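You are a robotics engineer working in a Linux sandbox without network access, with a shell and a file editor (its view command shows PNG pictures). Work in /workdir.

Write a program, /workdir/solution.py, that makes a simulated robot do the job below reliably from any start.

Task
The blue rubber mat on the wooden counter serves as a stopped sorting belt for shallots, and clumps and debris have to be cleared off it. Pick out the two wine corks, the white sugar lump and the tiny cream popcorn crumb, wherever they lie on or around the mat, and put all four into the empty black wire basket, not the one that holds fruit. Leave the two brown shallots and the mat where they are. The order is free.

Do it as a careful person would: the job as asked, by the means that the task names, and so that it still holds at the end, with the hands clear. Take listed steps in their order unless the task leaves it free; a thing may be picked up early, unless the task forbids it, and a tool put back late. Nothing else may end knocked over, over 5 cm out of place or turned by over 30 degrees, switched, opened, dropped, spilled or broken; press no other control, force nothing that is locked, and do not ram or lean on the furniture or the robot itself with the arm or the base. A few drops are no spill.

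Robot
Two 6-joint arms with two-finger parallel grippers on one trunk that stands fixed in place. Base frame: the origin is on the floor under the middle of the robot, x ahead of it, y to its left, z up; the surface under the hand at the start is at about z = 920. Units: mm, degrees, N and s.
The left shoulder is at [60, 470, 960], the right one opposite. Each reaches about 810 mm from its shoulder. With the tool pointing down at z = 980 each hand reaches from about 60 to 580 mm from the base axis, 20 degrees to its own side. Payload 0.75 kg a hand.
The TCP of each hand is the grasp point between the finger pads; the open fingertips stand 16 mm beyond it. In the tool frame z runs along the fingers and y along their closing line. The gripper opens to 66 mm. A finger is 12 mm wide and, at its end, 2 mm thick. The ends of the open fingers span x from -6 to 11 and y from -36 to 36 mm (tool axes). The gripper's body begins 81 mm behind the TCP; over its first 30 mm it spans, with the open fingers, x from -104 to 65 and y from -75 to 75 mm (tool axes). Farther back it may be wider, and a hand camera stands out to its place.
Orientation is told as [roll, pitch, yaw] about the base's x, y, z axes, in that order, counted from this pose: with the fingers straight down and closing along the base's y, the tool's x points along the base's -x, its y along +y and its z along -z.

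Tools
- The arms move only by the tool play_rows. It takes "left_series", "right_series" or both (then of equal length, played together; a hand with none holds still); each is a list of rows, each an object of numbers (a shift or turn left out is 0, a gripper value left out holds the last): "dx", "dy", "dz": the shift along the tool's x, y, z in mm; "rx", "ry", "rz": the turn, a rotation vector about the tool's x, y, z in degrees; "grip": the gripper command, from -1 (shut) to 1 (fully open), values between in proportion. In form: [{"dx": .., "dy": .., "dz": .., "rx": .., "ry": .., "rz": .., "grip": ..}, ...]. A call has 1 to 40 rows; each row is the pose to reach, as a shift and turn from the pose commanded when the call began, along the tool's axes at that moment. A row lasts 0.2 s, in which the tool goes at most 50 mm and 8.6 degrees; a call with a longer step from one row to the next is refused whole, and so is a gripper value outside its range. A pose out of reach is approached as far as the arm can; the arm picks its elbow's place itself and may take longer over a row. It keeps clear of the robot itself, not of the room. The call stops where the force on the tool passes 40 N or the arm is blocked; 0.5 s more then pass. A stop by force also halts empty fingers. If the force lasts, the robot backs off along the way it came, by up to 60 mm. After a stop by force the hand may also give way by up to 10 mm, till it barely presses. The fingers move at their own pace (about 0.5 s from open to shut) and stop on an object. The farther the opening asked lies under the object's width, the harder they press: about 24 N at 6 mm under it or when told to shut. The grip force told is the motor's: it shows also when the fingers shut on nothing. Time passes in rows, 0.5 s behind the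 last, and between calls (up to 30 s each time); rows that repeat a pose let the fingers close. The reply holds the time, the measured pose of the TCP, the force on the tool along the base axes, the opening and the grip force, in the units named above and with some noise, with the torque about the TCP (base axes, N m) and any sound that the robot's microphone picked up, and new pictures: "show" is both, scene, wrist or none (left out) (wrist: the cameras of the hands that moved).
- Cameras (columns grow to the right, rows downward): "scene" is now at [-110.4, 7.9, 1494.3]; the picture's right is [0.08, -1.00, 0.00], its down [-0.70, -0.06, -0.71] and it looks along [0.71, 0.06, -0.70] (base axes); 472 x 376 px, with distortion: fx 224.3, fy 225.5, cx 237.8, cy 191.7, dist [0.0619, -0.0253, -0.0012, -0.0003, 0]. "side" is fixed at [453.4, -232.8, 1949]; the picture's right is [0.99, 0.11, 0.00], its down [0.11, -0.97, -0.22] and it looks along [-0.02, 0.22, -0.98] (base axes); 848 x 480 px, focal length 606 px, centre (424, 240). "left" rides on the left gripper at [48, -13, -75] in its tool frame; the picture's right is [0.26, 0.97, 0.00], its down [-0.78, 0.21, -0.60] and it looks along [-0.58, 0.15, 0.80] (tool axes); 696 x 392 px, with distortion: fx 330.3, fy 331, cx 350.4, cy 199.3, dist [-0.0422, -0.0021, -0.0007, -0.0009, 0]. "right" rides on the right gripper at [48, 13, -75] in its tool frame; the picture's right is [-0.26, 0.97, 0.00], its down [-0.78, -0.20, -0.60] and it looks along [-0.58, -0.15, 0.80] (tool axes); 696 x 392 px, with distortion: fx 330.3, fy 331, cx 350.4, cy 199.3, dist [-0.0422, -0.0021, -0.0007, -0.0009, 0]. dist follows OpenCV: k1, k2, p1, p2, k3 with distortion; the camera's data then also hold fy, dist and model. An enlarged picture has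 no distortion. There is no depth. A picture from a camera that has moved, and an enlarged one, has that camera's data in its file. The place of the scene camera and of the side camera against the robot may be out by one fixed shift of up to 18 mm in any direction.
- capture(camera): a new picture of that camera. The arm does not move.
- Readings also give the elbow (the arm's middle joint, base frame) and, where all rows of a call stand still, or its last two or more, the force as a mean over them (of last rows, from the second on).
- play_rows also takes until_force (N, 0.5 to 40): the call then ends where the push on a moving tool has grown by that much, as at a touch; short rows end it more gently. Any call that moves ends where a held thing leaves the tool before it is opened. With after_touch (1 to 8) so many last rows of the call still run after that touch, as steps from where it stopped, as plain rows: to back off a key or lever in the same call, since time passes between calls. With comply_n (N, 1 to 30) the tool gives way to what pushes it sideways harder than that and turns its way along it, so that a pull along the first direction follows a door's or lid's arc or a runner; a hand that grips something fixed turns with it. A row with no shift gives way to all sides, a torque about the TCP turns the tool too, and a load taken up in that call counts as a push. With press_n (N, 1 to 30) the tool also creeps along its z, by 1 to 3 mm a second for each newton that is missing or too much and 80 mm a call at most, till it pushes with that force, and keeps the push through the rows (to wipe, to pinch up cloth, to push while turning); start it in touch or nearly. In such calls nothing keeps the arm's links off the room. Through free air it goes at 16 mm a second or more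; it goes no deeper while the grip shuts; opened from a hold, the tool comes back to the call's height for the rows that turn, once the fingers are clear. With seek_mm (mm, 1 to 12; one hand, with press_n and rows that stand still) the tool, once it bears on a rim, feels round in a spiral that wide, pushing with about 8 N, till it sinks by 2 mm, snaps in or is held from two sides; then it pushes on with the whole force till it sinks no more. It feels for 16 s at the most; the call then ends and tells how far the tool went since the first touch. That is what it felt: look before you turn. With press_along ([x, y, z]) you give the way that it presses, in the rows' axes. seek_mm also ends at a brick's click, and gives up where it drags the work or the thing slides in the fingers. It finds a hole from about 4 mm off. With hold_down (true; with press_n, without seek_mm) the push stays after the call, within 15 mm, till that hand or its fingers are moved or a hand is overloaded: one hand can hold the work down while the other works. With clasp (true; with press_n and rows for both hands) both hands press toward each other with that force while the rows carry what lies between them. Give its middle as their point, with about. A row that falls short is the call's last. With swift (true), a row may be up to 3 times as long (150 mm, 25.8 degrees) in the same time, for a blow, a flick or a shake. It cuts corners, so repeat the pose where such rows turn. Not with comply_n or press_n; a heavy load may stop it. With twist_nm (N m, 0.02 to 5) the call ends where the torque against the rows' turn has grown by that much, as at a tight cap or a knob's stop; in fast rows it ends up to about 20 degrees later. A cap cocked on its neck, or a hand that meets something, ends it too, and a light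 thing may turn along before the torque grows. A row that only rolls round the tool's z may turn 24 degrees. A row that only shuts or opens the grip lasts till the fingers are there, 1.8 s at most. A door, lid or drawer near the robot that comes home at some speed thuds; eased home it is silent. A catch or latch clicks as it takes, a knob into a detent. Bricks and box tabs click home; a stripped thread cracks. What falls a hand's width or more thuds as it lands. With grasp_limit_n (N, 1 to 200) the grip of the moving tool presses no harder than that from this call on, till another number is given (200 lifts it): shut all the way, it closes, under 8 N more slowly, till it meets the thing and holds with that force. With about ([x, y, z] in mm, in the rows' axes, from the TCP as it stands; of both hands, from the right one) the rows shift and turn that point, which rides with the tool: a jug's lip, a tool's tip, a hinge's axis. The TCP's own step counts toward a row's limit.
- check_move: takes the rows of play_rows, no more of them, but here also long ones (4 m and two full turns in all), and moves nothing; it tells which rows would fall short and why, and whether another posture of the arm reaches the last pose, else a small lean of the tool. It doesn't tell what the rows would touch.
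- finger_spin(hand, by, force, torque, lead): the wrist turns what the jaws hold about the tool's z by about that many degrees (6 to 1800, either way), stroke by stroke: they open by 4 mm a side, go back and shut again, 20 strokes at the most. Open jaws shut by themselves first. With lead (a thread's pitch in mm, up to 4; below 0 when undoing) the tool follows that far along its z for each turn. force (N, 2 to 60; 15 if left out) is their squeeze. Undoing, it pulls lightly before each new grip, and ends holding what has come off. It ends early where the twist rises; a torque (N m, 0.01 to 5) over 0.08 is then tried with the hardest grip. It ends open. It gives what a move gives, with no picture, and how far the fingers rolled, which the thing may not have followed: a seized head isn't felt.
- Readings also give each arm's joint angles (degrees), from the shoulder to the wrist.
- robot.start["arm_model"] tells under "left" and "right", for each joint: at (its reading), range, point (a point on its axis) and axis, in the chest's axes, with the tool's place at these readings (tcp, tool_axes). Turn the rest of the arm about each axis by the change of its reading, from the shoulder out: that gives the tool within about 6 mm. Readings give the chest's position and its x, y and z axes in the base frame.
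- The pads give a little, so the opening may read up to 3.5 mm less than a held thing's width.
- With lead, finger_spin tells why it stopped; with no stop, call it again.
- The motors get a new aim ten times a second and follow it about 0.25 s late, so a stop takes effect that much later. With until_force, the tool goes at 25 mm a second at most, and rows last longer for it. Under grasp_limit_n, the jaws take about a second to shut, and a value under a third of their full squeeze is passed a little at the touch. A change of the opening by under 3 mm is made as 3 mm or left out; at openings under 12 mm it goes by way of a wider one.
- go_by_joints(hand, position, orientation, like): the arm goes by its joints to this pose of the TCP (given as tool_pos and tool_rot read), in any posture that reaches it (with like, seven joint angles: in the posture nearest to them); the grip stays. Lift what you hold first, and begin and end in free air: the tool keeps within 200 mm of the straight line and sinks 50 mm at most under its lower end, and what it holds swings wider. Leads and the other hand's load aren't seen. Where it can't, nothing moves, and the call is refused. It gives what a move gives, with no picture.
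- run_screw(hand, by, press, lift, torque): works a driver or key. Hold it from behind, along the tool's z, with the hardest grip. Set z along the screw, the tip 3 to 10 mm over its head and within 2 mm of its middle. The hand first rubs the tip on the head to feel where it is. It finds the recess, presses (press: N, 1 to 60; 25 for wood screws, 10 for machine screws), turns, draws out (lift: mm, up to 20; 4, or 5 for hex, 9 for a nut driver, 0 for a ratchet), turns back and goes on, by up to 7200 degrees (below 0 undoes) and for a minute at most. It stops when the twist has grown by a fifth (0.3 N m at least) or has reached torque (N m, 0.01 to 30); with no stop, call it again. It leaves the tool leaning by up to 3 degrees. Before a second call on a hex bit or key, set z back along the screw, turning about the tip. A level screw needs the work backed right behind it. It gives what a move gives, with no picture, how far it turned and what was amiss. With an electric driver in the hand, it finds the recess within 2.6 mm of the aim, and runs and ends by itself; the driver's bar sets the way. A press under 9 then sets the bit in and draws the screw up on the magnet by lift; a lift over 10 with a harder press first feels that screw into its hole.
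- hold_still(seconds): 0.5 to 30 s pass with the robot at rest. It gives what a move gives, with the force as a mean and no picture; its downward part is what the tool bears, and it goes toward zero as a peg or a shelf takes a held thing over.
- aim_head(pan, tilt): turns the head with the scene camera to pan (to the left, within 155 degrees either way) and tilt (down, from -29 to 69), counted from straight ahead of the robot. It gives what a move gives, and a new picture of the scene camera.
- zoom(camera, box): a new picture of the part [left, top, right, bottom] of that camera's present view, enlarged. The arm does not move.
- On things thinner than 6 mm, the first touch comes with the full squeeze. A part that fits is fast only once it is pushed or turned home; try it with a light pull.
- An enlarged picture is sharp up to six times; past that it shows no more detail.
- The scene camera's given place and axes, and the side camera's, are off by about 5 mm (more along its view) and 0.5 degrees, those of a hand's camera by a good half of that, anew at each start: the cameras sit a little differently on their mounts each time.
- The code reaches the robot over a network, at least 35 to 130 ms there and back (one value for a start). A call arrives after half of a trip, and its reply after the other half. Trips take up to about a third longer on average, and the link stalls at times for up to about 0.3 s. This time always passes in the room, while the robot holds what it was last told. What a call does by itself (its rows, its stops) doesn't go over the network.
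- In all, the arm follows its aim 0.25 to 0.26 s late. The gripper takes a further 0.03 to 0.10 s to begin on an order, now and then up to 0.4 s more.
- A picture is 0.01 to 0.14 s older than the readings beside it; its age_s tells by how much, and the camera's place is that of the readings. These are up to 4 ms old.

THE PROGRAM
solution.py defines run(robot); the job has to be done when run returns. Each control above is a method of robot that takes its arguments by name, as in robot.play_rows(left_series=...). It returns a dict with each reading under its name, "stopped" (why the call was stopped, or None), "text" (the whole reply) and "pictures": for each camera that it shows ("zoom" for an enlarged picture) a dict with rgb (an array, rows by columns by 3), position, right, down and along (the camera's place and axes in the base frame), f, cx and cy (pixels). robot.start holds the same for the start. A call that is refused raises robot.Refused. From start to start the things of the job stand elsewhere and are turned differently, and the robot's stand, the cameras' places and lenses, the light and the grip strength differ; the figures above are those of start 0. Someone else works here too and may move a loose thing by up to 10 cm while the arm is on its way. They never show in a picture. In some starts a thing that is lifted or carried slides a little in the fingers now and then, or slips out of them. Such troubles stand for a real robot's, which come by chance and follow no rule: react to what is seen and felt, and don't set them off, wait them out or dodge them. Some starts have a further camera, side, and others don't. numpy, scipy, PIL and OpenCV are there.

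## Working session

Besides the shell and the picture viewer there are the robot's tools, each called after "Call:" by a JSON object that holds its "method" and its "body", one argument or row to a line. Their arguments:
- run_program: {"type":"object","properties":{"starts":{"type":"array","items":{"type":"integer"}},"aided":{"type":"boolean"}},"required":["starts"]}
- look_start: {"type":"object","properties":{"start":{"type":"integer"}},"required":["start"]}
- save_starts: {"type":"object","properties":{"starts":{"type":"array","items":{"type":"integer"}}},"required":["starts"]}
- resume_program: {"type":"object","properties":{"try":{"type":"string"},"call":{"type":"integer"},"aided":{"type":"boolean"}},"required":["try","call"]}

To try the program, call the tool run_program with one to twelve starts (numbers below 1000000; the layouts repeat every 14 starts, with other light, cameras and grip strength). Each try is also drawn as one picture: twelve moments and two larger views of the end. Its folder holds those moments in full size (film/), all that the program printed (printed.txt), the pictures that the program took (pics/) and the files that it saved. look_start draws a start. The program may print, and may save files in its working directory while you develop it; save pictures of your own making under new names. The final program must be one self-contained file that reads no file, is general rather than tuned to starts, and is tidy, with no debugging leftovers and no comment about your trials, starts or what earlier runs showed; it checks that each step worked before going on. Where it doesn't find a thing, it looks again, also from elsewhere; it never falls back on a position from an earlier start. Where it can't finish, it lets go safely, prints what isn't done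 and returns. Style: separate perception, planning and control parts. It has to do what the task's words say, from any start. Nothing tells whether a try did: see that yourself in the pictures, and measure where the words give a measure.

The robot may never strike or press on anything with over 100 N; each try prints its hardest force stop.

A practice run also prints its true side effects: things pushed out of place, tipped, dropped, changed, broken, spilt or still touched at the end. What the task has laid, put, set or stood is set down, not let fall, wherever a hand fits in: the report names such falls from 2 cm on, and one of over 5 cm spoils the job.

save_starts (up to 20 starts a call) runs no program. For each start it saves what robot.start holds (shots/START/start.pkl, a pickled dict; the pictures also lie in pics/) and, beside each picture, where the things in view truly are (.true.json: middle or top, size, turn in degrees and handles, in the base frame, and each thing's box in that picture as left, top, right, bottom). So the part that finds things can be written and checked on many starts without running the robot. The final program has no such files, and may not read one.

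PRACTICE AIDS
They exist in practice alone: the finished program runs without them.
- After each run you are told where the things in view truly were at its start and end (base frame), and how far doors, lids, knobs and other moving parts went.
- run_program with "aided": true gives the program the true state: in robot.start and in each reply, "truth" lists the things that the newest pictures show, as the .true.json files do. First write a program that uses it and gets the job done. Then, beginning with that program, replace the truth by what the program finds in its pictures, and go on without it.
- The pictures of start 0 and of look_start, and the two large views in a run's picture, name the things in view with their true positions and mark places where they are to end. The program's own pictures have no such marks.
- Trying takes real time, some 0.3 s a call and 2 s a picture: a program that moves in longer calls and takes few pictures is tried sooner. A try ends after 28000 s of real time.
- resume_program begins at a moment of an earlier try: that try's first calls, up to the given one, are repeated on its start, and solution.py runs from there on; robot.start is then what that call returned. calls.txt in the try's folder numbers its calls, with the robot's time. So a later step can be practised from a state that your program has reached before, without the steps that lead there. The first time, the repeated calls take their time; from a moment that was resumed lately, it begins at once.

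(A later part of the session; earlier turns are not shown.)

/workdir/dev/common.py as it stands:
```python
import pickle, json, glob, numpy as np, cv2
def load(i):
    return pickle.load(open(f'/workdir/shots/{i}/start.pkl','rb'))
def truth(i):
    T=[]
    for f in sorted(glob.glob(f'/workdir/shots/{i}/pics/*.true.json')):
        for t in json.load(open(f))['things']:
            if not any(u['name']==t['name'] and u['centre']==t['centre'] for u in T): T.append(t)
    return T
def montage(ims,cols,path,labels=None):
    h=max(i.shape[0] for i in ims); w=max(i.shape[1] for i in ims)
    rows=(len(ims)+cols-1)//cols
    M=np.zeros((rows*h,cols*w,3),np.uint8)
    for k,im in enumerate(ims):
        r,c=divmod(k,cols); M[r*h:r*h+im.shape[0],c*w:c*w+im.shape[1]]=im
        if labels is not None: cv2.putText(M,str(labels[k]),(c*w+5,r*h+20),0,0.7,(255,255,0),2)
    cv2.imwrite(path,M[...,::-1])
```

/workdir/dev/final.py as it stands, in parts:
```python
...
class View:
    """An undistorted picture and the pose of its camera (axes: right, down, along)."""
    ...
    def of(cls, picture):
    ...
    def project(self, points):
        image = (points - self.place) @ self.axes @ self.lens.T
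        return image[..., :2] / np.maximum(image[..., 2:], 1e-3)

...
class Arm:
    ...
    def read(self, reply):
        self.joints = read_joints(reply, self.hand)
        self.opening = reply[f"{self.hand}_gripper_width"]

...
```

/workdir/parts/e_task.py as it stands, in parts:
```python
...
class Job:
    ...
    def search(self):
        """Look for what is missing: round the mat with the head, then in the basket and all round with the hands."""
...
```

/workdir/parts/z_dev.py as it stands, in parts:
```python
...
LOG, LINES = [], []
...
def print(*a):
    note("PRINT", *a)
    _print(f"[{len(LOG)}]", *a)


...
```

Call:
{"method": "run_program", "body": {
  "starts": [58,60,61,64]
}}

```text
start 58: the program ran to its end; ended at 496 s after 282 calls; force stops 0; side effects: none; picture: runs/014_start58/film.png
truly, at the start (base frame, mm): wine cork middle [462.0, 19.0, 944.0], turned -151.0 degrees; mesh basket middle [695.0, -166.0, 973.0], turned -93.0 degrees; wine cork middle [568.0, 128.0, 944.0], turned 25.0 degrees; popcorn crumb middle [463.0, 173.0, 928.0], turned 152.0 degrees; sugar lump middle [666.0, 183.0, 929.0], turned 115.0 degrees; shallot middle [546.0, 227.0, 937.0], turned -90.0 degrees; apple middle [686.0, -476.0, 956.0], turned -95.0 degrees
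truly, at the end (base frame, mm): wine cork middle [689.0, -153.0, 935.0], turned 125.0 degrees; mesh basket middle [695.0, -166.0, 973.0], turned -93.0 degrees; wine cork middle [731.0, -196.0, 947.0], turned -12.0 degrees; popcorn crumb middle [683.0, -195.0, 929.0], turned 36.0 degrees; sugar lump middle [720.0, -177.0, 930.0], turned 99.0 degrees; shallot middle [546.0, 227.0, 937.0], turned -91.0 degrees
truly, parts that move: peninsula cabinet top drawer slides from 0 (shut) to 434 (open) mm: 0 at the start, 0 to 0 on the way, 0 at the end; dishwasher start button slides from 0 (shut) to 2 (open) mm: -0 at the start, -0 to -0 on the way, -0 at the end; peninsula cabinet middle drawer slides from 0 (shut) to 434 (open) mm: 0 at the start, 0 to 0 on the way, 0 at the end
[117] Setback: the fingers shut to 0 mm at the sugar lump.
[153] Setback: the right arm was stopped in row 19 (right hand): the held thing left the tool; the commanded pose is now the measured one.
[283] Done: both corks, the sugar lump and the popcorn crumb are in the basket.
cpu 65 s, robot time 496 s, calls 283

start 60: the program ran to its end; ended at 439 s after 251 calls; force stops 0; side effects: none; picture: runs/014_start60/film.png
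truly, at the start (base frame, mm): wine cork middle [422.0, 86.0, 944.0], turned -72.0 degrees; mesh basket middle [403.0, -115.0, 973.0], turned 173.0 degrees; wine cork middle [464.0, 128.0, 944.0], turned 57.0 degrees; popcorn crumb middle [382.0, 150.0, 928.0], turned 87.0 degrees; sugar lump middle [381.0, 218.0, 929.0], turned -152.0 degrees; apple middle [492.0, -426.0, 956.0], turned -95.0 degrees; shallot middle [352.0, 277.0, 937.0], turned -90.0 degrees; fruit basket middle [541.0, -435.0, 988.0], turned -90.0 degrees; apple middle [533.0, -491.0, 957.0], turned -87.0 degrees; drying mat middle [431.0, 175.0, 921.0], turned -90.0 degrees; apple middle [550.0, -384.0, 959.0], turned -72.0 degrees; orange middle [595.0, -443.0, 961.0], turned -91.0 degrees; shallot middle [555.0, 281.0, 936.0], turned -90.0 degrees
truly, at the end (base frame, mm): wine cork middle [390.0, -90.0, 945.0], turned 6.0 degrees; mesh basket middle [404.0, -113.0, 973.0], turned 174.0 degrees; wine cork middle [425.0, -80.0, 945.0], turned 51.0 degrees; popcorn crumb middle [429.0, -115.0, 929.0], turned 134.0 degrees; sugar lump middle [404.0, -144.0, 930.0], turned -160.0 degrees; apple middle [492.0, -426.0, 956.0], turned -95.0 degrees; shallot middle [352.0, 277.0, 937.0], turned -90.0 degrees; fruit basket middle [541.0, -435.0, 988.0], turned -90.0 degrees; apple middle [533.0, -491.0, 957.0], turned -87.0 degrees; apple middle [550.0, -384.0, 959.0], turned -72.0 degrees; orange middle [595.0, -443.0, 961.0], turned -91.0 degrees; shallot middle [556.0, 281.0, 936.0], turned -90.0 degrees; drying mat middle [431.0, 175.0, 921.0], turned -90.0 degrees
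truly, parts that move: peninsula cabinet top drawer slides from 0 (shut) to 434 (open) mm: 0 at the start, 0 to 0 on the way, 0 at the end
[252] Done: both corks, the sugar lump and the popcorn crumb are in the basket.
cpu 59 s, robot time 439 s, calls 252

start 61: the program ran to its end; ended at 523 s after 296 calls; force stops 0; side effects: none; picture: runs/014_start61/film.png
truly, at the start (base frame, mm): wine cork middle [485.0, 278.0, 944.0], turned -133.0 degrees; mesh basket middle [602.0, -30.0, 973.0], turned -90.0 degrees; wine cork middle [618.0, 129.0, 944.0], turned -7.0 degrees; popcorn crumb middle [573.0, 224.0, 928.0], turned -141.0 degrees; sugar lump middle [574.0, 134.0, 929.0], turned -104.0 degrees; shallot middle [463.0, 377.0, 937.0], turned -90.0 degrees; drying mat middle [542.0, 275.0, 921.0], turned -90.0 degrees; apple middle [603.0, -326.0, 956.0], turned -95.0 degrees; apple middle [644.0, -391.0, 957.0], turned -87.0 degrees; fruit basket middle [652.0, -335.0, 988.0], turned -90.0 degrees
truly, at the end (base frame, mm): wine cork middle [597.0, -42.0, 945.0], turned 167.0 degrees; mesh basket middle [602.0, -30.0, 973.0], turned -90.0 degrees; wine cork middle [591.0, 15.0, 945.0], turned 9.0 degrees; popcorn crumb middle [605.0, -6.0, 929.0], turned -139.0 degrees; sugar lump middle [628.0, -34.0, 930.0], turned -157.0 degrees; shallot middle [463.0, 377.0, 937.0], turned -90.0 degrees; drying mat middle [542.0, 275.0, 921.0], turned -90.0 degrees; apple middle [603.0, -326.0, 956.0], turned -95.0 degrees; apple middle [644.0, -391.0, 957.0], turned -87.0 degrees
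truly, parts that move: peninsula cabinet top drawer slides from 0 (shut) to 434 (open) mm: 0 at the start, 0 to 0 on the way, 0 at the end
[297] Done: both corks, the sugar lump and the popcorn crumb are in the basket.
cpu 69 s, robot time 523 s, calls 297

start 64: the program ran to its end; ended at 890 s after 496 calls; force stops 0; side effects: none; picture: runs/014_start64/film.png
truly, at the start (base frame, mm): wine cork middle [428.0, 76.0, 944.0], turned -148.0 degrees; mesh basket middle [655.0, -80.0, 973.0], turned -90.0 degrees; wine cork middle [600.0, 210.0, 944.0], turned 41.0 degrees; popcorn crumb middle [496.0, 248.0, 928.0], turned -78.0 degrees; sugar lump middle [678.0, 117.0, 929.0], turned 11.0 degrees; shallot middle [516.0, 327.0, 937.0], turned -90.0 degrees; drying mat middle [595.0, 225.0, 921.0], turned -90.0 degrees; apple middle [656.0, -376.0, 956.0], turned -95.0 degrees; apple middle [697.0, -441.0, 957.0], turned -87.0 degrees; fruit basket middle [705.0, -385.0, 988.0], turned -90.0 degrees
truly, at the end (base frame, mm): wine cork middle [686.0, -89.0, 945.0], turned 179.0 degrees; mesh basket middle [655.0, -80.0, 973.0], turned -90.0 degrees; wine cork middle [635.0, -38.0, 945.0], turned 55.0 degrees; sugar lump middle [660.0, -53.0, 930.0], turned -38.0 degrees; shallot middle [516.0, 327.0, 937.0], turned -90.0 degrees
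truly, parts that move: peninsula cabinet top drawer slides from 0 (shut) to 434 (open) mm: 0 at the start, 0 to 0 on the way, 0 at the end
[223] Setback: the fingers shut to 0 mm at the popcorn crumb.
[280] Setback: the popcorn crumb is not where it was.
[288] Setback: the popcorn crumb is not where it was.
[316] Setback: the right arm was stopped in row 1 (right hand): the held thing left the tool; the commanded pose is now the measured one.
[333] Setback: the right arm was stopped in row 5 (right hand): the held thing left the tool; the commanded pose is now the measured one.
[365] Setback: the fingers shut to 0 mm at the popcorn crumb.
[373] Setback: the popcorn crumb is not where it was.
[434] Setback: the popcorn crumb is not where it was.
[442] Setback: the popcorn crumb is not where it was.
[494] Setback: the popcorn crumb is not where it was.
[497] Not done. Not seen in the basket: popcorn crumb.
cpu 190 s, robot time 889 s, calls 497
```

```bash
cd /workdir; grep -v follow runs/014_start64/log.txt | awk -F'[][ ]+' '$2>=190' | grep -v "found Counte *$" | cut -c1-270 | head -120
```

```text
[193  338.7] found Counte shall(511,320 y81 s0.87) cork(596,201 y0 s0.94) popco(489,240 y0 s0.85)
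[194  340.1] REACH left popco(489,240 y0 s0.85) yaw -28 lean 15 open 37 bend 75 cost 0.0 tcp [489.9 239.2 941.5]
[198  346.9] approach left err [ 0.6 -0.5  1.3] joints [ 0.1 -0.  -0.2 -0.2  0.   0.1] force [-4.5, 3.6, 8.9]
[199  350.3] grip left (0, 10) width 14.2 force 8.6
[199  350.3] lift upright
[204  357.2] REACH left popco(446,73 y164 s0.85) yaw -44 lean 14 open 27 bend 57 cost 5.9 tcp [446.9  72.5 942.4]
[206  360.9] approach left err [-0.  -0.3  0.5] joints [-0.  -0.  -0.   0.  -0.1 -0.1] force [1.1, -2.1, 4.0]
[207  362.3] grip left (27.2,) width 27.0 force 0.0
[211  369.2] found Counte shall(714,321 y93 s0.90) shall(512,318 y81 s0.78) cork(597,201 y0 s0.92) popco(447,74 y164 s0.86)
[211  369.2] survey MAP popco(612,400 y0 s0.56) popco(453,450 y0 s0.63) popco(432,503 y0 s0.55) popco(433,490 y0 s0.59) shall(714,321 y93 s0.90) shall(512,318 y81 s0.78) cork(597,201 y0 s0.92) popco(447,74 y164 s0.86) | stored cork(684,-99 y0 s0.80) sugar(659,-60 y51 s0
[211  369.2] next_transfer taker None cost 23.4 diff 1.2
[211  369.2] >line_up right popco(447,74 y164 s0.86) yaw 54 lean 37 open 37 bend 39 cost 1.2
[213  377.0] sight_basket [650.9 -90.2] 0.16 from [650.9 -90.2]
[216  380.6] found Counte cork(599,205 y0 s0.90) popco(447,76 y164 s0.81)
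[217  382.2] REACH right popco(447,76 y164 s0.81) yaw 54 lean 37 open 36 bend 39 cost 1.3 tcp [445.3  73.8 941.9]
[220  387.7] approach right err [0.  0.1 1.3] joints [ 0.   0.1 -0.5 -0.1  0.5 -0.1] force [-17.2, -23.1, -4.2]
[221  390.7] grip right (0, 10) width 0.0 force 0.2
[222  393.0] grip right (np.float64(36.19607587304638),) width 36.0 force 0.1
[223  395.4] PRINT Setback: the fingers shut to 0 mm at the popcorn crumb.
[226  400.7] found Counte shall(714,321 y93 s0.90) shall(512,318 y81 s0.78) cork(597,201 y0 s0.92)
[226  400.7] survey MAP popco(612,400 y0 s0.56) popco(453,450 y0 s0.63) popco(432,503 y0 s0.55) popco(433,490 y0 s0.59) shall(714,321 y93 s0.90) shall(512,318 y81 s0.78) cork(597,201 y0 s0.92) | stored cork(684,-99 y0 s0.80) sugar(659,-60 y51 s0.75)
[226  400.7] next_transfer taker right cost 22.1 diff 1.5
[226  400.7] >line_up left cork(597,201 y0 s0.92) yaw -27 lean 20 open 48 bend 44 cost 0.0
[231  412.6] found Counte shall(716,320 y102 s0.85) cork(595,201 y0 s0.95)
[232  414.1] REACH left cork(595,201 y0 s0.95) yaw -27 lean 20 open 48 bend 44 cost 0.0 tcp [597.3 200.1 950.1]
[235  419.8] approach left err [-1.3  1.6 -3.5] joints [ 0.  -0.   0.6  0.3 -0.1 -0.3] force [4.3, -1.7, 3.9]
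[236  422.5] grip left (0, 14) width 21.0 force 12.8
[236  422.5] lift upright
[241  429.7] REACH left cork(447,73 y163 s0.95) yaw -44 lean 19 open 34 bend 62 cost 5.9 tcp [448.4  71.8 951.2]
[243  433.8] approach left err [ 0.8  0.7 -0.9] joints [ 0.   0.1  0.   0.4 -0.1  0. ] force [-2.8, 3.2, 2.0]
[244  435.2] grip left (34.0,) width 34.0 force 0.1
[248  442.1] found Counte shall(512,318 y81 s0.79) shall(714,321 y93 s0.90) cork(452,73 y163 s0.94)
[248  442.1] survey MAP popco(612,400 y0 s0.56) popco(453,450 y0 s0.63) popco(432,503 y0 s0.55) popco(433,490 y0 s0.59) shall(512,318 y81 s0.79) shall(714,321 y93 s0.90) cork(452,73 y163 s0.94) | stored cork(684,-99 y0 s0.80) sugar(659,-60 y51 s0.75)
[248  442.1] next_transfer taker None cost 18.8 diff 4.7
[248  442.1] >line_up right cork(452,73 y163 s0.94) yaw 24 lean 46 open 48 bend 36 cost 4.7
[253  454.8] found Counte cork(453,74 y163 s0.96)
[254  456.6] REACH right cork(453,74 y163 s0.96) yaw 24 lean 46 open 47 bend 36 cost 4.8 tcp [456.7  75.3 949.6]
[257  462.1] approach right err [-0.4  0.   1.1] joints [ 0.  -0.  -0.2  0.2  0.3 -0. ] force [-13.9, -25.0, -2.0]
[258  464.9] grip right (0, 14) width 18.0 force 13.1
[258  464.9] lift upright
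[263  475.0] REACH right cork(635,-48 y18 s0.96) yaw 59 lean 54 open 31 bend 24 cost 15.4 tcp [637.6 -45.5 966.9]
[266  481.3] approach right err [1.  0.6 9.3] joints [ 0.1 -0.4 -0.6 -0.3 -0.1  0.3] force [-26.4, -15.6, -2.4]
[267  483.6] grip right (31.0,) width 30.8 force 0.0
[272  493.3] found Basket cork(685,-98 y0 s0.82) cork(630,-47 y18 s0.79) sugar(658,-56 y144 s0.77)
[272  493.3] see_basket STORED cork(685,-98 y0 s0.82) cork(630,-47 y18 s0.79) sugar(658,-56 y144 s0.77)
[275  497.6] found Counte shall(512,318 y81 s0.78) shall(714,321 y93 s0.90)
[275  497.6] survey MAP popco(612,400 y0 s0.56) popco(453,450 y0 s0.63) popco(432,503 y0 s0.55) popco(433,490 y0 s0.59) shall(512,318 y81 s0.78) shall(714,321 y93 s0.90) | stored cork(685,-98 y0 s0.82) cork(630,-47 y18 s0.79) sugar(658,-56 y144 s0.77)
[275  497.6] next_transfer taker right cost 25.0 diff 1.6
[275  497.6] >line_up left popco(453,450 y0 s0.63) yaw -13 lean -0 open 37 bend 78 cost 0.1
[280  508.2] PRINT Setback: the popcorn crumb is not where it was.
[283  513.0] found Counte shall(512,318 y81 s0.78) shall(714,321 y93 s0.90)
[283  513.0] found Counte sugar(431,411 y87 s0.56)
[283  513.0] survey MAP popco(432,503 y0 s0.55) popco(433,490 y0 s0.59) shall(512,318 y81 s0.78) shall(714,321 y93 s0.90) | stored cork(685,-98 y0 s0.82) cork(630,-47 y18 s0.79) sugar(658,-56 y144 s0.77)
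[283  513.0] next_transfer taker right cost 27.4 diff 4.2
[283  513.0] >line_up left popco(433,490 y0 s0.59) yaw -82 lean 3 open 37 bend 84 cost 2.5
[288  524.8] found Counte shall(513,318 y81 s0.88)
[288  524.8] PRINT Setback: the popcorn crumb is not where it was.
[291  530.2] found Counte shall(714,321 y93 s0.90) shall(512,318 y81 s0.78)
[291  530.2] found Counte sugar(431,411 y87 s0.56)
[291  530.2] survey MAP shall(714,321 y93 s0.90) shall(512,318 y81 s0.78) | stored cork(685,-98 y0 s0.82) cork(630,-47 y18 s0.79) sugar(658,-56 y144 s0.77)
[291  530.2] >search Counter({'popcorn crumb': 1})
[293  530.2] found Counte popco(391,-104 y0 s0.59)
[296  530.2] found Counte popco(389,-104 y0 s0.83)
[297  530.2] found Counte shall(713,320 y87 s0.90) shall(512,318 y81 s0.80)
[298  530.2] found Counte popco(389,-104 y0 s0.82)
[299  530.2] found Counte shall(713,320 y87 s0.89)
[300  530.2] found Counte shall(511,317 y84 s0.85)
[300  530.2] found Counte sugar(371,406 y177 s0.58)
[301  530.2] found Counte shall(713,319 y90 s0.88) shall(512,318 y81 s0.81)
[302  530.2] found Counte shall(714,321 y87 s0.89)
[303  530.2] found Counte shall(517,332 y36 s0.74)
[303  530.2] next_transfer taker None cost 20.7 diff 2.6
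[303  530.2] >line_up right popco(389,-104 y0 s0.82) yaw 41 lean 43 open 37 bend 101 cost 2.6
[308  556.8] found Counte popco(390,-101 y0 s0.84)
[309  558.7] REACH right popco(390,-101 y0 s0.84) yaw 41 lean 38 open 37 bend 97 cost 1.6 tcp [ 388.1 -102.9  938.8]
[314  566.6] approach right err [1.  0.3 1.2] joints [-0.  -0.  -0.1 -0.3 -0.1  0.2] force [2.3, 1.8, 5.6]
[315  569.9] STOPPED stopped in row 1 (right hand): the held thing left the tool; the commanded pose is now the measured one [0.8, -0.8, 0.9] [2.8, 3.1, 1.7]
[316  572.3] PRINT Setback: the right arm was stopped in row 1 (right hand): the held thing left the tool; the commanded pose is now the measured one.
[319  576.4] found Counte shall(714,321 y93 s0.90) shall(512,318 y81 s0.78)
[319  576.4] found Counte sugar(431,411 y87 s0.55)
[319  576.4] survey MAP popco(390,-101 y0 s0.84) shall(714,321 y93 s0.90) shall(512,318 y81 s0.78) | stored cork(685,-98 y0 s0.82) cork(630,-47 y18 s0.79) sugar(658,-56 y144 s0.77)
[319  576.4] next_transfer taker None cost 19.7 diff 2.1
[319  576.4] >line_up right popco(390,-101 y0 s0.84) yaw 91 lean 38 open 37 bend 87 cost 2.1
[324  589.1] found Counte popco(374,-114 y0 s0.73)
[327  593.0] found Counte popco(375,-114 y0 s0.73)
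[328  595.0] REACH right popco(375,-114 y0 s0.73) yaw 90 lean 32 open 37 bend 87 cost 1.0 tcp [ 374.7 -115.9  939. ]
[330  599.3] approach right err [0.5 0.3 0.9] joints [ 0.  -0.  -0.1 -0.2 -0.   0.2] force [-10.2, -9.7, 0.5]
[331  602.1] grip right (0, 10) width 13.9 force 9.4
[331  602.1] lift upright
[333  606.5] STOPPED stopped in row 5 (right hand): the held thing left the tool; the commanded pose is now the measured one [-1.6, -0.1, -1.3] [12.7, 12.4, 2.4]
[333  606.5] SOUND heard: thud
[333  606.5] PRINT Setback: the right arm was stopped in row 5 (right hand): the held thing left the tool; the commanded pose is now the measured one.
[338  613.8] found Basket cork(684,-98 y0 s0.80) cork(630,-48 y18 s0.82) sugar(658,-56 y144 s0.76)
[338  613.8] see_basket STORED cork(630,-48 y18 s0.82) cork(684,-98 y0 s0.80) sugar(658,-56 y144 s0.76)
[341  617.9] found Counte shall(714,321 y93 s0.90) shall(512,318 y81 s0.79)
[341  617.9] found Counte sugar(431,411 y87 s0.55)
[341  617.9] survey MAP shall(714,321 y93 s0.90) shall(512,318 y81 s0.79) | stored cork(630,-48 y18 s0.82) cork(684,-98 y0 s0.80) sugar(658,-56 y144 s0.76)
[341  617.9] >search Counter({'popcorn crumb': 1})
[346  617.9] found Counte popco(382,-132 y0 s0.85)
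[347  617.9] found Counte shall(713,320 y87 s0.90) shall(512,318 y81 s0.80)
[348  617.9] found Counte popco(382,-132 y0 s0.83)
[349  617.9] found Counte shall(713,320 y87 s0.89)
[350  617.9] found Counte shall(511,317 y84 s0.85)
[350  617.9] found Counte sugar*(263,352 y45 s0.56) sugar(371,406 y177 s0.58)
[351  617.9] found Counte shall(713,319 y90 s0.88) shall(512,318 y81 s0.81)
[352  617.9] found Counte shall(714,321 y87 s0.89)
[353  617.9] found Counte shall(517,332 y36 s0.74)
[353  617.9] next_transfer taker None cost 19.9 diff 1.6
[353  617.9] >line_up right popco(382,-132 y0 s0.83) yaw 47 lean 38 open 37 bend 104 cost 1.6
[358  645.0] found Counte popco(382,-129 y0 s0.77)
[359  646.6] REACH right popco(382,-129 y0 s0.77) yaw 47 lean 35 open 37 bend 101 cost 1.1 tcp [ 380.5 -130.7  939. ]
[362  652.1] approach right err [0.2 2.  0.8] joints [ 0.2  0.1 -0.  -0.3 -0.5  0.2] force [-3.1, -0.3, 8.0]
[363  655.6] grip right (0, 10) width 0.0 force 6.0
[364  657.9] grip right (np.float64(36.99420547123913),) width 37.0 force 0.0
[365  660.3] PRINT Setback: the fingers shut to 0 mm at the popcorn crumb.
[368  664.1] found Counte shall(714,321 y93 s0.90) shall(512,318 y81 s0.78)
[368  664.1] found Counte sugar(431,411 y87 s0.56)
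[368  664.1] survey MAP popco(382,-129 y0 s0.77) shall(714,321 y93 s0.90) shall(512,318 y81 s0.78) | stored cork(630,-48 y18 s0.82) cork(684,-98 y0 s0.80) sugar(658,-56 y144 s0.76)
[368  664.1] next_transfer taker None cost 21.6 diff 2.5
[368  664.1] >line_up right popco(382,-129 y0 s0.77) yaw -2 lean 40 open 37 bend 90 cost 2.5
```

View /workdir/runs/014_start64/film.png

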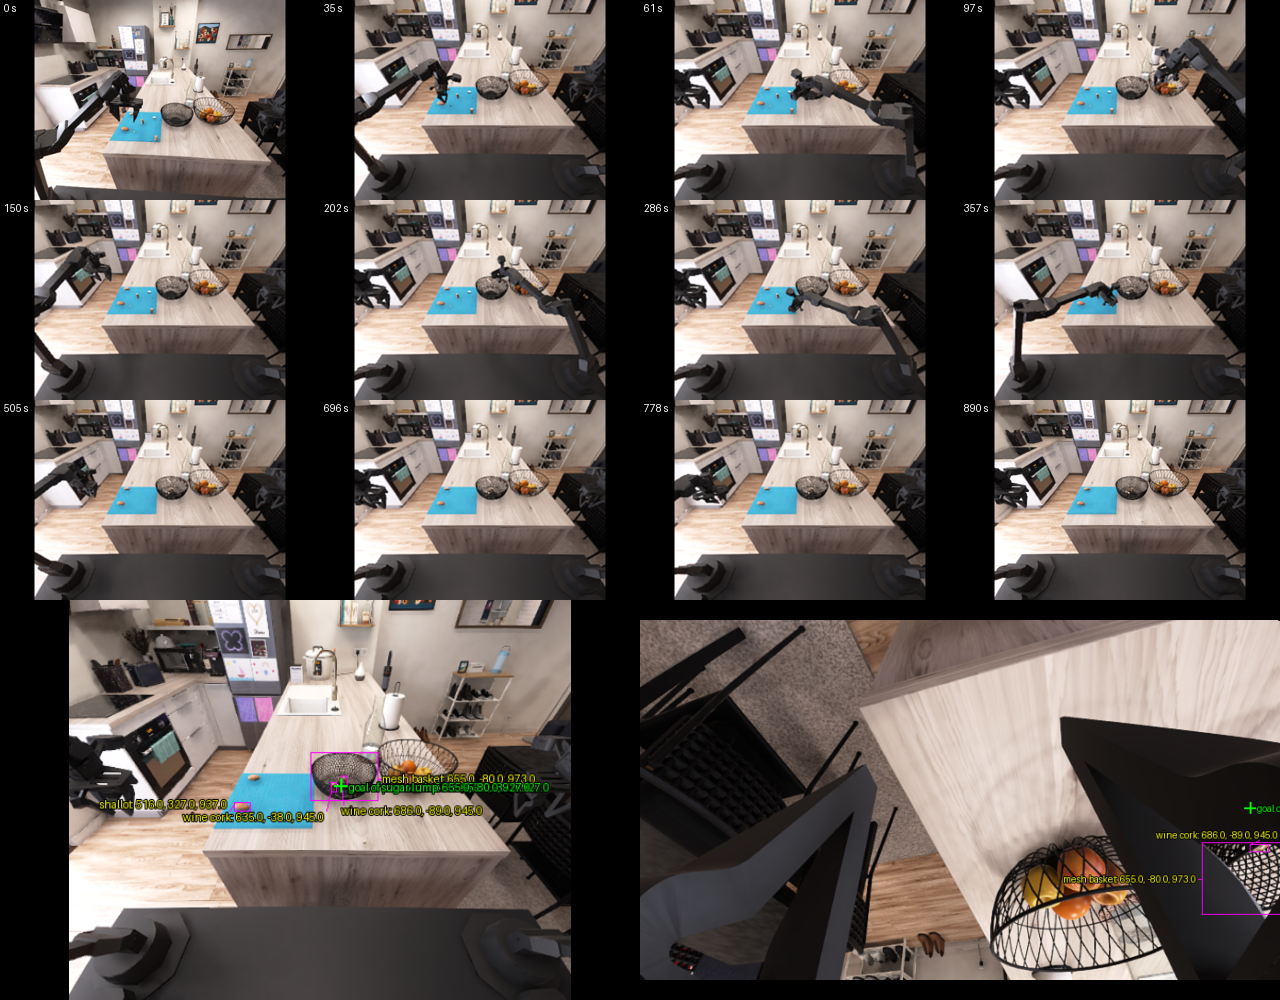

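```bash
cd /workdir; grep -v follow runs/014_start64/log.txt | awk -F'[][ ]+' '$2>=368' | grep -v "found Counte *$" | grep -v "found Counte shall([0-9,]* y[0-9]* s[0-9.]*)\( shall([0-9,]* y[0-9]* s[0-9.]*)\)*$" | cut -c1-200 | head -60
python3 - <<'E'
import glob,re
for f in sorted(glob.glob('/workdir/runs/0*/log.txt')):
    L=open(f).read().split('\n'); r=None
    for i,l in enumerate(L):
        if 'REACH' in l: r=l
        if 'approach' in l: a=l
        if re.search(r'grip \w+ \(0, 10\)',l) or ('STOPPED' in l and 'row 1 ' in l and r and 'popco' in r):
            nxt=[x for x in L[i+1:i+25] if 'PRINT' in x or 'grip' in x][:2]
            out='SLIP' if nxt and 'left the tool' in nxt[0] else 'MISS' if len(nxt)>1 and 'shut to' in nxt[1] else ''
            m=re.search(r'REACH (\w+) (\S+ \S+) \S+ yaw (\S+) lean (\S+) open (\S+).*tcp (.*)',r)
            print(f.split('/')[3],l[1:4],*m.groups(),re.search(r'err \[.*?\]',a).group(),l[l.find('width'):][:24] if 'width' in l else 'LEFT',out)
E
```

```text
[368  664.1] found Counte sugar(431,411 y87 s0.56)
[368  664.1] survey MAP popco(382,-129 y0 s0.77) shall(714,321 y93 s0.90) shall(512,318 y81 s0.78) | stored cork(630,-48 y18 s0.82) cork(684,-98 y0 s0.80) sugar(658,-56 y144 s0.76)
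[368  664.1] next_transfer taker None cost 21.6 diff 2.5
[368  664.1] >line_up right popco(382,-129 y0 s0.77) yaw -2 lean 40 open 37 bend 90 cost 2.5
[373  675.7] PRINT Setback: the popcorn crumb is not where it was.
[376  680.6] found Counte sugar(431,411 y87 s0.56)
[376  680.6] survey MAP shall(714,321 y93 s0.90) shall(512,318 y81 s0.78) | stored cork(630,-48 y18 s0.82) cork(684,-98 y0 s0.80) sugar(658,-56 y144 s0.76)
[376  680.6] >search Counter({'popcorn crumb': 1})
[385  680.6] found Counte sugar*(263,352 y42 s0.55) sugar(371,406 y177 s0.59)
[392  704.5] found Basket cork(629,-48 y18 s0.77) cork(683,-97 y0 s0.82) sugar(660,-56 y54 s0.72)
[392  704.5] see_basket STORED cork(683,-97 y0 s0.82) cork(629,-48 y18 s0.77) sugar(660,-56 y54 s0.72)
[396  708.9] found Basket cork(686,-97 y0 s0.75) cork(631,-47 y18 s0.78) sugar(659,-57 y138 s0.79)
[396  708.9] see_basket STORED sugar(659,-57 y138 s0.79) cork(631,-47 y18 s0.78) cork(686,-97 y0 s0.75)
[429  769.9] found Counte popco(452,451 y0 s0.60) popco(411,485 y0 s0.56) popco(430,504 y0 s0.55) popco(431,491 y0 s0.55)
[429  769.9] next_transfer taker right cost 25.1 diff 2.3
[429  769.9] >line_up left popco(411,485 y0 s0.56) yaw 23 lean 12 open 37 bend 101 cost 0.5
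[434  781.8] PRINT Setback: the popcorn crumb is not where it was.
[437  786.4] found Counte sugar(431,411 y87 s0.55)
[437  786.4] survey MAP popco(452,451 y0 s0.60) shall(714,321 y93 s0.90) shall(512,318 y81 s0.79) | stored sugar(659,-57 y138 s0.79) cork(631,-47 y18 s0.78) cork(686,-97 y0 s0.75)
[437  786.4] next_transfer taker right cost 24.6 diff 2.0
[437  786.4] >line_up left popco(452,451 y0 s0.60) yaw 38 lean 8 open 37 bend 86 cost 0.4
[442  797.0] PRINT Setback: the popcorn crumb is not where it was.
[445  801.5] found Counte sugar(431,411 y87 s0.56)
[445  801.5] survey MAP shall(714,321 y93 s0.90) shall(512,318 y81 s0.79) | stored sugar(659,-57 y138 s0.79) cork(631,-47 y18 s0.78) cork(686,-97 y0 s0.75)
[445  801.5] >search Counter({'popcorn crumb': 1})
[454  801.5] found Counte sugar*(263,352 y42 s0.56) sugar(371,406 y177 s0.58)
[461  824.0] found Basket cork(629,-49 y18 s0.76) cork(684,-97 y0 s0.80) sugar(659,-59 y54 s0.71)
[461  824.0] see_basket STORED cork(684,-97 y0 s0.80) cork(629,-49 y18 s0.76) sugar(659,-59 y54 s0.71)
[465  828.4] found Basket cork(685,-98 y0 s0.76) cork(631,-47 y18 s0.81) sugar(659,-57 y138 s0.74)
[465  828.4] see_basket STORED cork(631,-47 y18 s0.81) cork(685,-98 y0 s0.76) sugar(659,-57 y138 s0.74)
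[489  872.7] found Counte popco(610,400 y0 s0.58)
[489  872.7] next_transfer taker right cost 25.0 diff 1.2
[489  872.7] >line_up left popco(610,400 y0 s0.58) yaw -7 lean 13 open 37 bend 51 cost 0.0
[494  882.9] PRINT Setback: the popcorn crumb is not where it was.
[497  888.9] found Counte sugar(431,411 y87 s0.57)
[497  888.9] survey MAP shall(714,321 y93 s0.90) shall(512,318 y81 s0.78) | stored cork(631,-47 y18 s0.81) cork(685,-98 y0 s0.76) sugar(659,-57 y138 s0.74)
[497  888.9] PRINT Not done. Not seen in the basket: popcorn crumb.
008_start20  64 right popco(409,32 y0 78 25 36 [408.7  30.8 942. ] err [0.8 1.2 1.3] width 8.6 force 16.5 
008_start3  83 left popco(476,185 y0 -7 28 35 [474.1 185.5 942. ] err [0.5 0.1 1.1] width 8.5 force 17.8 
008_start7 100 left popco(368,226 y0 -105 13 37 [367.6 224.6 941.3] err [-0.2 -0.2  1. ] width 13.9 force 8.4 
009_start19 108 left popco(578,228 y0 -25 19 37 [578.4 227.9 941.8] err [-0.9 -0.3  0.4] width 10.6 force 11.6 
009_start19 130 right popco(401,134 y158 60 40 37 [399.8 132.3 941.7] err [-0.2 -1.2  1.3] width 8.6 force 13.6 
009_start22 136 left popco(508,248 y0 -95 5 37 [507.8 245.9 940.4] err [ 0.5  0.7 -0.1] width 9.1 force 8.6 
009_start22 159 right popco(459,83 y51 55 37 37 [457.6  81.2 941.9] err [0.3 0.1 2.1] width 10.6 force 12.5 
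009_start23  57 left popco(561,65 y0 -75 38 34 [560.7  66.8 941.8] err [-0.1 -0.5  1.1] width 10.8 force 11.6 
009_start23  81 right popco(434,-25 y21 50 20 37 [433.9 -25.2 941.8] err [1.1 0.9 1.5] width 8.6 force 18.6 
009_start29 109 right popco(393,147 y0 63 42 37 [391.9 145.  941.6] err [0.  0.1 0.3] width 13.6 force 7.6 
010_start31 108 left popco(486,200 y0 -6 21 35 [485.2 199.7 941.9] err [-0.2  0.1  1.2] width 8.8 force 14.1 
010_start31 134 right popco(444,34 y137 36 31 36 [442.5  33.3 942. ] err [0.4 0.9 2.9] width 10.8 force 10.3 
010_start32  58 left popco(372,152 y0 -50 31 37 [370.7 153.3 942. ] err [-0.6 -0.9  0.6] width 13.7 force 8.5 SLIP
010_start34  81 right popco(400,52 y0 64 24 37 [399.7  50.5 942. ] err [0.1 0.4 0.4] width 8.5 force 18.0 
010_start35  71 left popco(352,209 y0 -96 -2 37 [351.8 205.  939.8] err [-0.8 -0.   0.6] width 10.8 force 10.1 
010_start35  95 right popco(331,35 y20 53 19 37 [330.8  34.7 941.8] err [1.1 1.3 0.3] width 8.9 force 9.8 
010_start38  58 right popco(395,77 y0 18 39 37 [393.1  76.  941.8] err [-0.   0.2 -0.1] width 10.9 force 7.4 
010_start39  57 left popco(504,182 y0 -33 16 37 [504.8 182.2 941.5] err [-0.7  0.1  0.3] width 10.6 force 11.8 
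010_start39  82 right popco(373,58 y153 24 23 37 [372.5  57.5 941.9] err [-0.8  0.4  1.2] width 9.2 force 8.1 
010_start40 109 left popco(387,161 y0 -46 20 37 [386.3 161.8 941.8] err [-0.4 -0.3  1.4] width 13.4 force 7.8 
010_start40 131 right popco(384,48 y166 58 22 37 [383.2  47.1 941.9] err [-1.2  1.6  0.7] width 13.4 force 7.8 
010_start41  84 left popco(497,305 y0 -21 14 37 [497.9 304.9 941.4] err [0.2 0.2 0.6] width 14.2 force 8.6 
010_start41 106 right popco(394,98 y150 25 40 36 [392.2  96.6 941.7] err [-0.3 -0.7  0.2] width 8.8 force 12.3 
010_start42  57 right popco(346,85 y0 86 33 33 [346.3  82.9 942. ] err [1.1 0.9 1. ] width 14.0 force 8.8 
010_start44 113 left popco(455,170 y0 -37 25 37 [454.1 170.5 942. ] err [ 0.8 -0.3  1.2] width 8.6 force 17.1 
010_start44 135 right popco(509,-15 y4 56 30 35 [507.6 -16.  942.1] err [0.2 1.  0.8] width 10.8 force 9.0 
010_start47 104 left popco(591,211 y0 -26 19 37 [590.4 211.4 941.8] err [ 0.7 -0.8  0.7] width 10.8 force 11.2 
010_start47 125 right popco(413,120 y159 60 41 37 [411.7 117.5 941.7] err [-0.5 -0.   0.8] width 7.5 force 15.9 
010_start50 136 left popco(487,239 y0 -28 16 37 [487.8 238.8 941.5] err [ 0.1 -0.3  1.2] width 14.1 force 8.1 
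010_start50 157 right popco(446,73 y160 54 38 37 [444.9  71.2 941.8] err [-0.1  0.2  0.9] width 9.0 force 11.2 
011_start7  82 right popco(327,-89 y0 49 17 33 [327.5 -88.6 938.6] err [-1.  -0.8  0.4] width 8.8 force 11.2 
012_start3  79 right popco(420,-113 y0 33 31 35 [ 418.7 -113.7  939. ] err [-0.1 -0.2  1.4] width 10.8 force 9.0 
013_start20  56 right popco(409,-147 y0 -4 24 33 [ 408.4 -146.9  939. ] err [-1.  -0.4  0.8] width 8.6 force 18.9 
014_start58 129 left popco(460,160 y0 -38 25 37 [459.3 161.1 942. ] err [-0.1  0.8  1. ] width 8.5 force 19.2 
014_start58 151 right popco(528,8 y151 65 41 31 [526.5   6.2 941.7] err [ 0.3 -0.2  0.3] width 14.0 force 9.9 SLIP
014_start60 112 left popco(385,138 y0 -53 31 37 [384.2 139.7 942. ] err [ 0.5 -0.5  1.2] width 13.2 force 9.5 
014_start61 161 left popco(579,231 y0 -25 19 37 [578.6 230.9 941.8] err [-0.8 -0.2  1.4] width 10.9 force 9.5 
014_start61 185 right popco(398,137 y158 61 40 37 [397.3 134.6 941.7] err [ 0.5 -0.2  0.9] width 8.3 force 17.4 
014_start64 199 left popco(489,240 y0 -28 15 37 [489.9 239.2 941.5] err [ 0.6 -0.5  1.3] width 14.2 force 8.6 
014_start64 221 right popco(447,76 y164 54 37 36 [445.3  73.8 941.9] err [0.  0.1 1.3] width 0.0 force 0.2 MISS
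014_start64 315 right popco(390,-101 y0 41 38 37 [ 388.1 -102.9  938.8] err [1.  0.3 1.2] LEFT SLIP
014_start64 331 right popco(375,-114 y0 90 32 37 [ 374.7 -115.9  939. ] err [0.5 0.3 0.9] width 13.9 force 9.4 SLIP
014_start64 363 right popco(382,-129 y0 47 35 37 [ 380.5 -130.7  939. ] err [0.2 2.  0.8] width 0.0 force 6.0 MISS
```

```bash
cd /workdir; python3 - <<'E'
import json,glob
for s in range(20):
    for f in sorted(glob.glob(f'shots/{s}/pics/*.true.json')):
        d=json.load(open(f)); 
        L=d if isinstance(d,list) else d.get('things',d)
        c=[t for t in L if 'popcorn' in json.dumps(t)]
        if c: print(s,f.split('/')[-1],json.dumps(c[0])[:260]); break
E
ls runs/014_start64/pics | wc -l
```

```text
0 000_left.true.json {"name": "popcorn crumb", "centre": [367.0, 99.0, 928.0], "size": [12.0, 10.0, 11.0], "yaw": 31.0, "tilt": 0, "foot_top_z": [923.0, 934.0], "box": [213, 84, 224, 97]}
1 000_left.true.json {"name": "popcorn crumb", "centre": [379.0, 145.0, 928.0], "size": [12.0, 10.0, 11.0], "yaw": -158.0, "tilt": 0, "foot_top_z": [923.0, 934.0], "box": [246, 94, 257, 108]}
2 000_left.true.json {"name": "popcorn crumb", "centre": [463.0, 173.0, 928.0], "size": [12.0, 10.0, 11.0], "yaw": 152.0, "tilt": 0, "foot_top_z": [923.0, 934.0], "box": [2, 118, 17, 130]}
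3 000_left.true.json {"name": "popcorn crumb", "centre": [487.0, 204.0, 928.0], "size": [12.0, 10.0, 11.0], "yaw": 158.0, "tilt": 0, "foot_top_z": [923.0, 934.0]}
4 000_left.true.json {"name": "popcorn crumb", "centre": [382.0, 150.0, 928.0], "size": [12.0, 10.0, 11.0], "yaw": 87.0, "tilt": 0, "foot_top_z": [923.0, 934.0], "box": [243, 98, 256, 110]}
5 000_left.true.json {"name": "popcorn crumb", "centre": [573.0, 224.0, 928.0], "size": [12.0, 10.0, 11.0], "yaw": -141.0, "tilt": 0, "foot_top_z": [923.0, 934.0], "box": [293, 242, 301, 251]}
7 000_left.true.json {"name": "popcorn crumb", "centre": [360.0, 220.0, 928.0], "size": [12.0, 10.0, 11.0], "yaw": -164.0, "tilt": 0, "foot_top_z": [923.0, 934.0], "box": [261, 44, 273, 60]}
8 000_left.true.json {"name": "popcorn crumb", "centre": [496.0, 248.0, 928.0], "size": [12.0, 10.0, 11.0], "yaw": -78.0, "tilt": 0, "foot_top_z": [923.0, 934.0]}
11 000_left.true.json {"name": "popcorn crumb", "centre": [503.0, 172.0, 928.0], "size": [12.0, 10.0, 11.0], "yaw": -117.0, "tilt": 0, "foot_top_z": [923.0, 934.0], "box": [264, 162, 273, 173]}
12 000_left.true.json {"name": "popcorn crumb", "centre": [389.0, 171.0, 928.0], "size": [12.0, 10.0, 11.0], "yaw": 92.0, "tilt": 0, "foot_top_z": [923.0, 934.0], "box": [328, 126, 339, 137]}
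13 000_left.true.json {"name": "popcorn crumb", "centre": [512.0, 299.0, 928.0], "size": [12.0, 10.0, 11.0], "yaw": 108.0, "tilt": 0, "foot_top_z": [923.0, 934.0], "box": [311, 195, 321, 204]}
14 000_left.true.json {"name": "popcorn crumb", "centre": [367.0, 99.0, 928.0], "size": [12.0, 10.0, 11.0], "yaw": 31.0, "tilt": 0, "foot_top_z": [923.0, 934.0], "box": [219, 88, 230, 100]}
15 000_left.true.json {"name": "popcorn crumb", "centre": [379.0, 145.0, 928.0], "size": [12.0, 10.0, 11.0], "yaw": -158.0, "tilt": 0, "foot_top_z": [923.0, 934.0], "box": [301, 131, 311, 144]}
17 000_left.true.json {"name": "popcorn crumb", "centre": [487.0, 204.0, 928.0], "size": [12.0, 10.0, 11.0], "yaw": 158.0, "tilt": 0, "foot_top_z": [923.0, 934.0], "box": [304, 179, 313, 190]}
18 000_left.true.json {"name": "popcorn crumb", "centre": [382.0, 150.0, 928.0], "size": [12.0, 10.0, 11.0], "yaw": 87.0, "tilt": 0, "foot_top_z": [923.0, 934.0], "box": [290, 74, 302, 87]}
19 000_left.true.json {"name": "popcorn crumb", "centre": [573.0, 224.0, 928.0], "size": [12.0, 10.0, 11.0], "yaw": -141.0, "tilt": 0, "foot_top_z": [923.0, 934.0], "box": [277, 250, 284, 258]}
416
```

```bash
cd /workdir/dev; export OMP_NUM_THREADS=1 OPENBLAS_NUM_THREADS=1; cat > cr.py <<'E'
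import glob,re,pickle,numpy as np,cv2,sys
from common import montage
import final as F
rows=[]
for f in sorted(glob.glob('/workdir/runs/0*/log.txt')):
    run=f.split('/')[3]
    if run<'009': continue
    L=open(f).read().split('\n'); LOG=None
    for i,l in enumerate(L):
        if 'REACH' in l: r=l
        if 'found Counte' in l and 'popco' in l: fl=l
        if re.search(r'grip \w+ \(0, 10\)',l) or ('STOPPED' in l and 'row 1 ' in l and 'popco' in r):
            if LOG is None: LOG=pickle.load(open(f.replace('.txt','.pkl'),'rb')); S=pickle.load(open(f.replace('log.txt','seen.pkl'),'rb'))
            m=re.search(r'REACH (\w+) popco\((\S+),(\S+) .* yaw (\S+) lean (\S+) open',r); n=int(r[1:4])
            xy=np.array([float(m[2]),float(m[3])])
            s,t=[(s,t) for s in S if s['n']<=n for t in s['found'] if t[0]==5 and np.hypot(*(t[1][:2]-xy))<2][-1]
            v=F.View.of(LOG[s['n']-1]['pictures'][m[1]]); v.place,v.axes=s['place'],s['axes']
            w=re.search(r'width (\S+)',l); w=float(w[1]) if w else -1
            rows.append(dict(run=run,n=n,hand=m[1],yaw=float(m[4]),lean=float(m[5]),width=w,view=v,foot=t[1]))
pickle.dump(rows,open('crumbs.pkl','wb'))
ims=[];lab=[]
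for r in sorted(rows,key=lambda r:r['width']):
    p=r['view'].project(r['foot']+[0,0,5.5]).round().astype(int)
    im=cv2.getRectSubPix(r['view'].rgb,(44,44),tuple(map(float,p)))
    ims.append(cv2.resize(im,(176,176),interpolation=cv2.INTER_CUBIC)); lab.append(f"{r['run'][9:]}{r['hand'][0]} w{r['width']} l{r['lean']:.0f}")
montage(ims,8,'/workdir/dev/view/m.png',lab)
E
python3 cr.py
```

```text
(no output)
```

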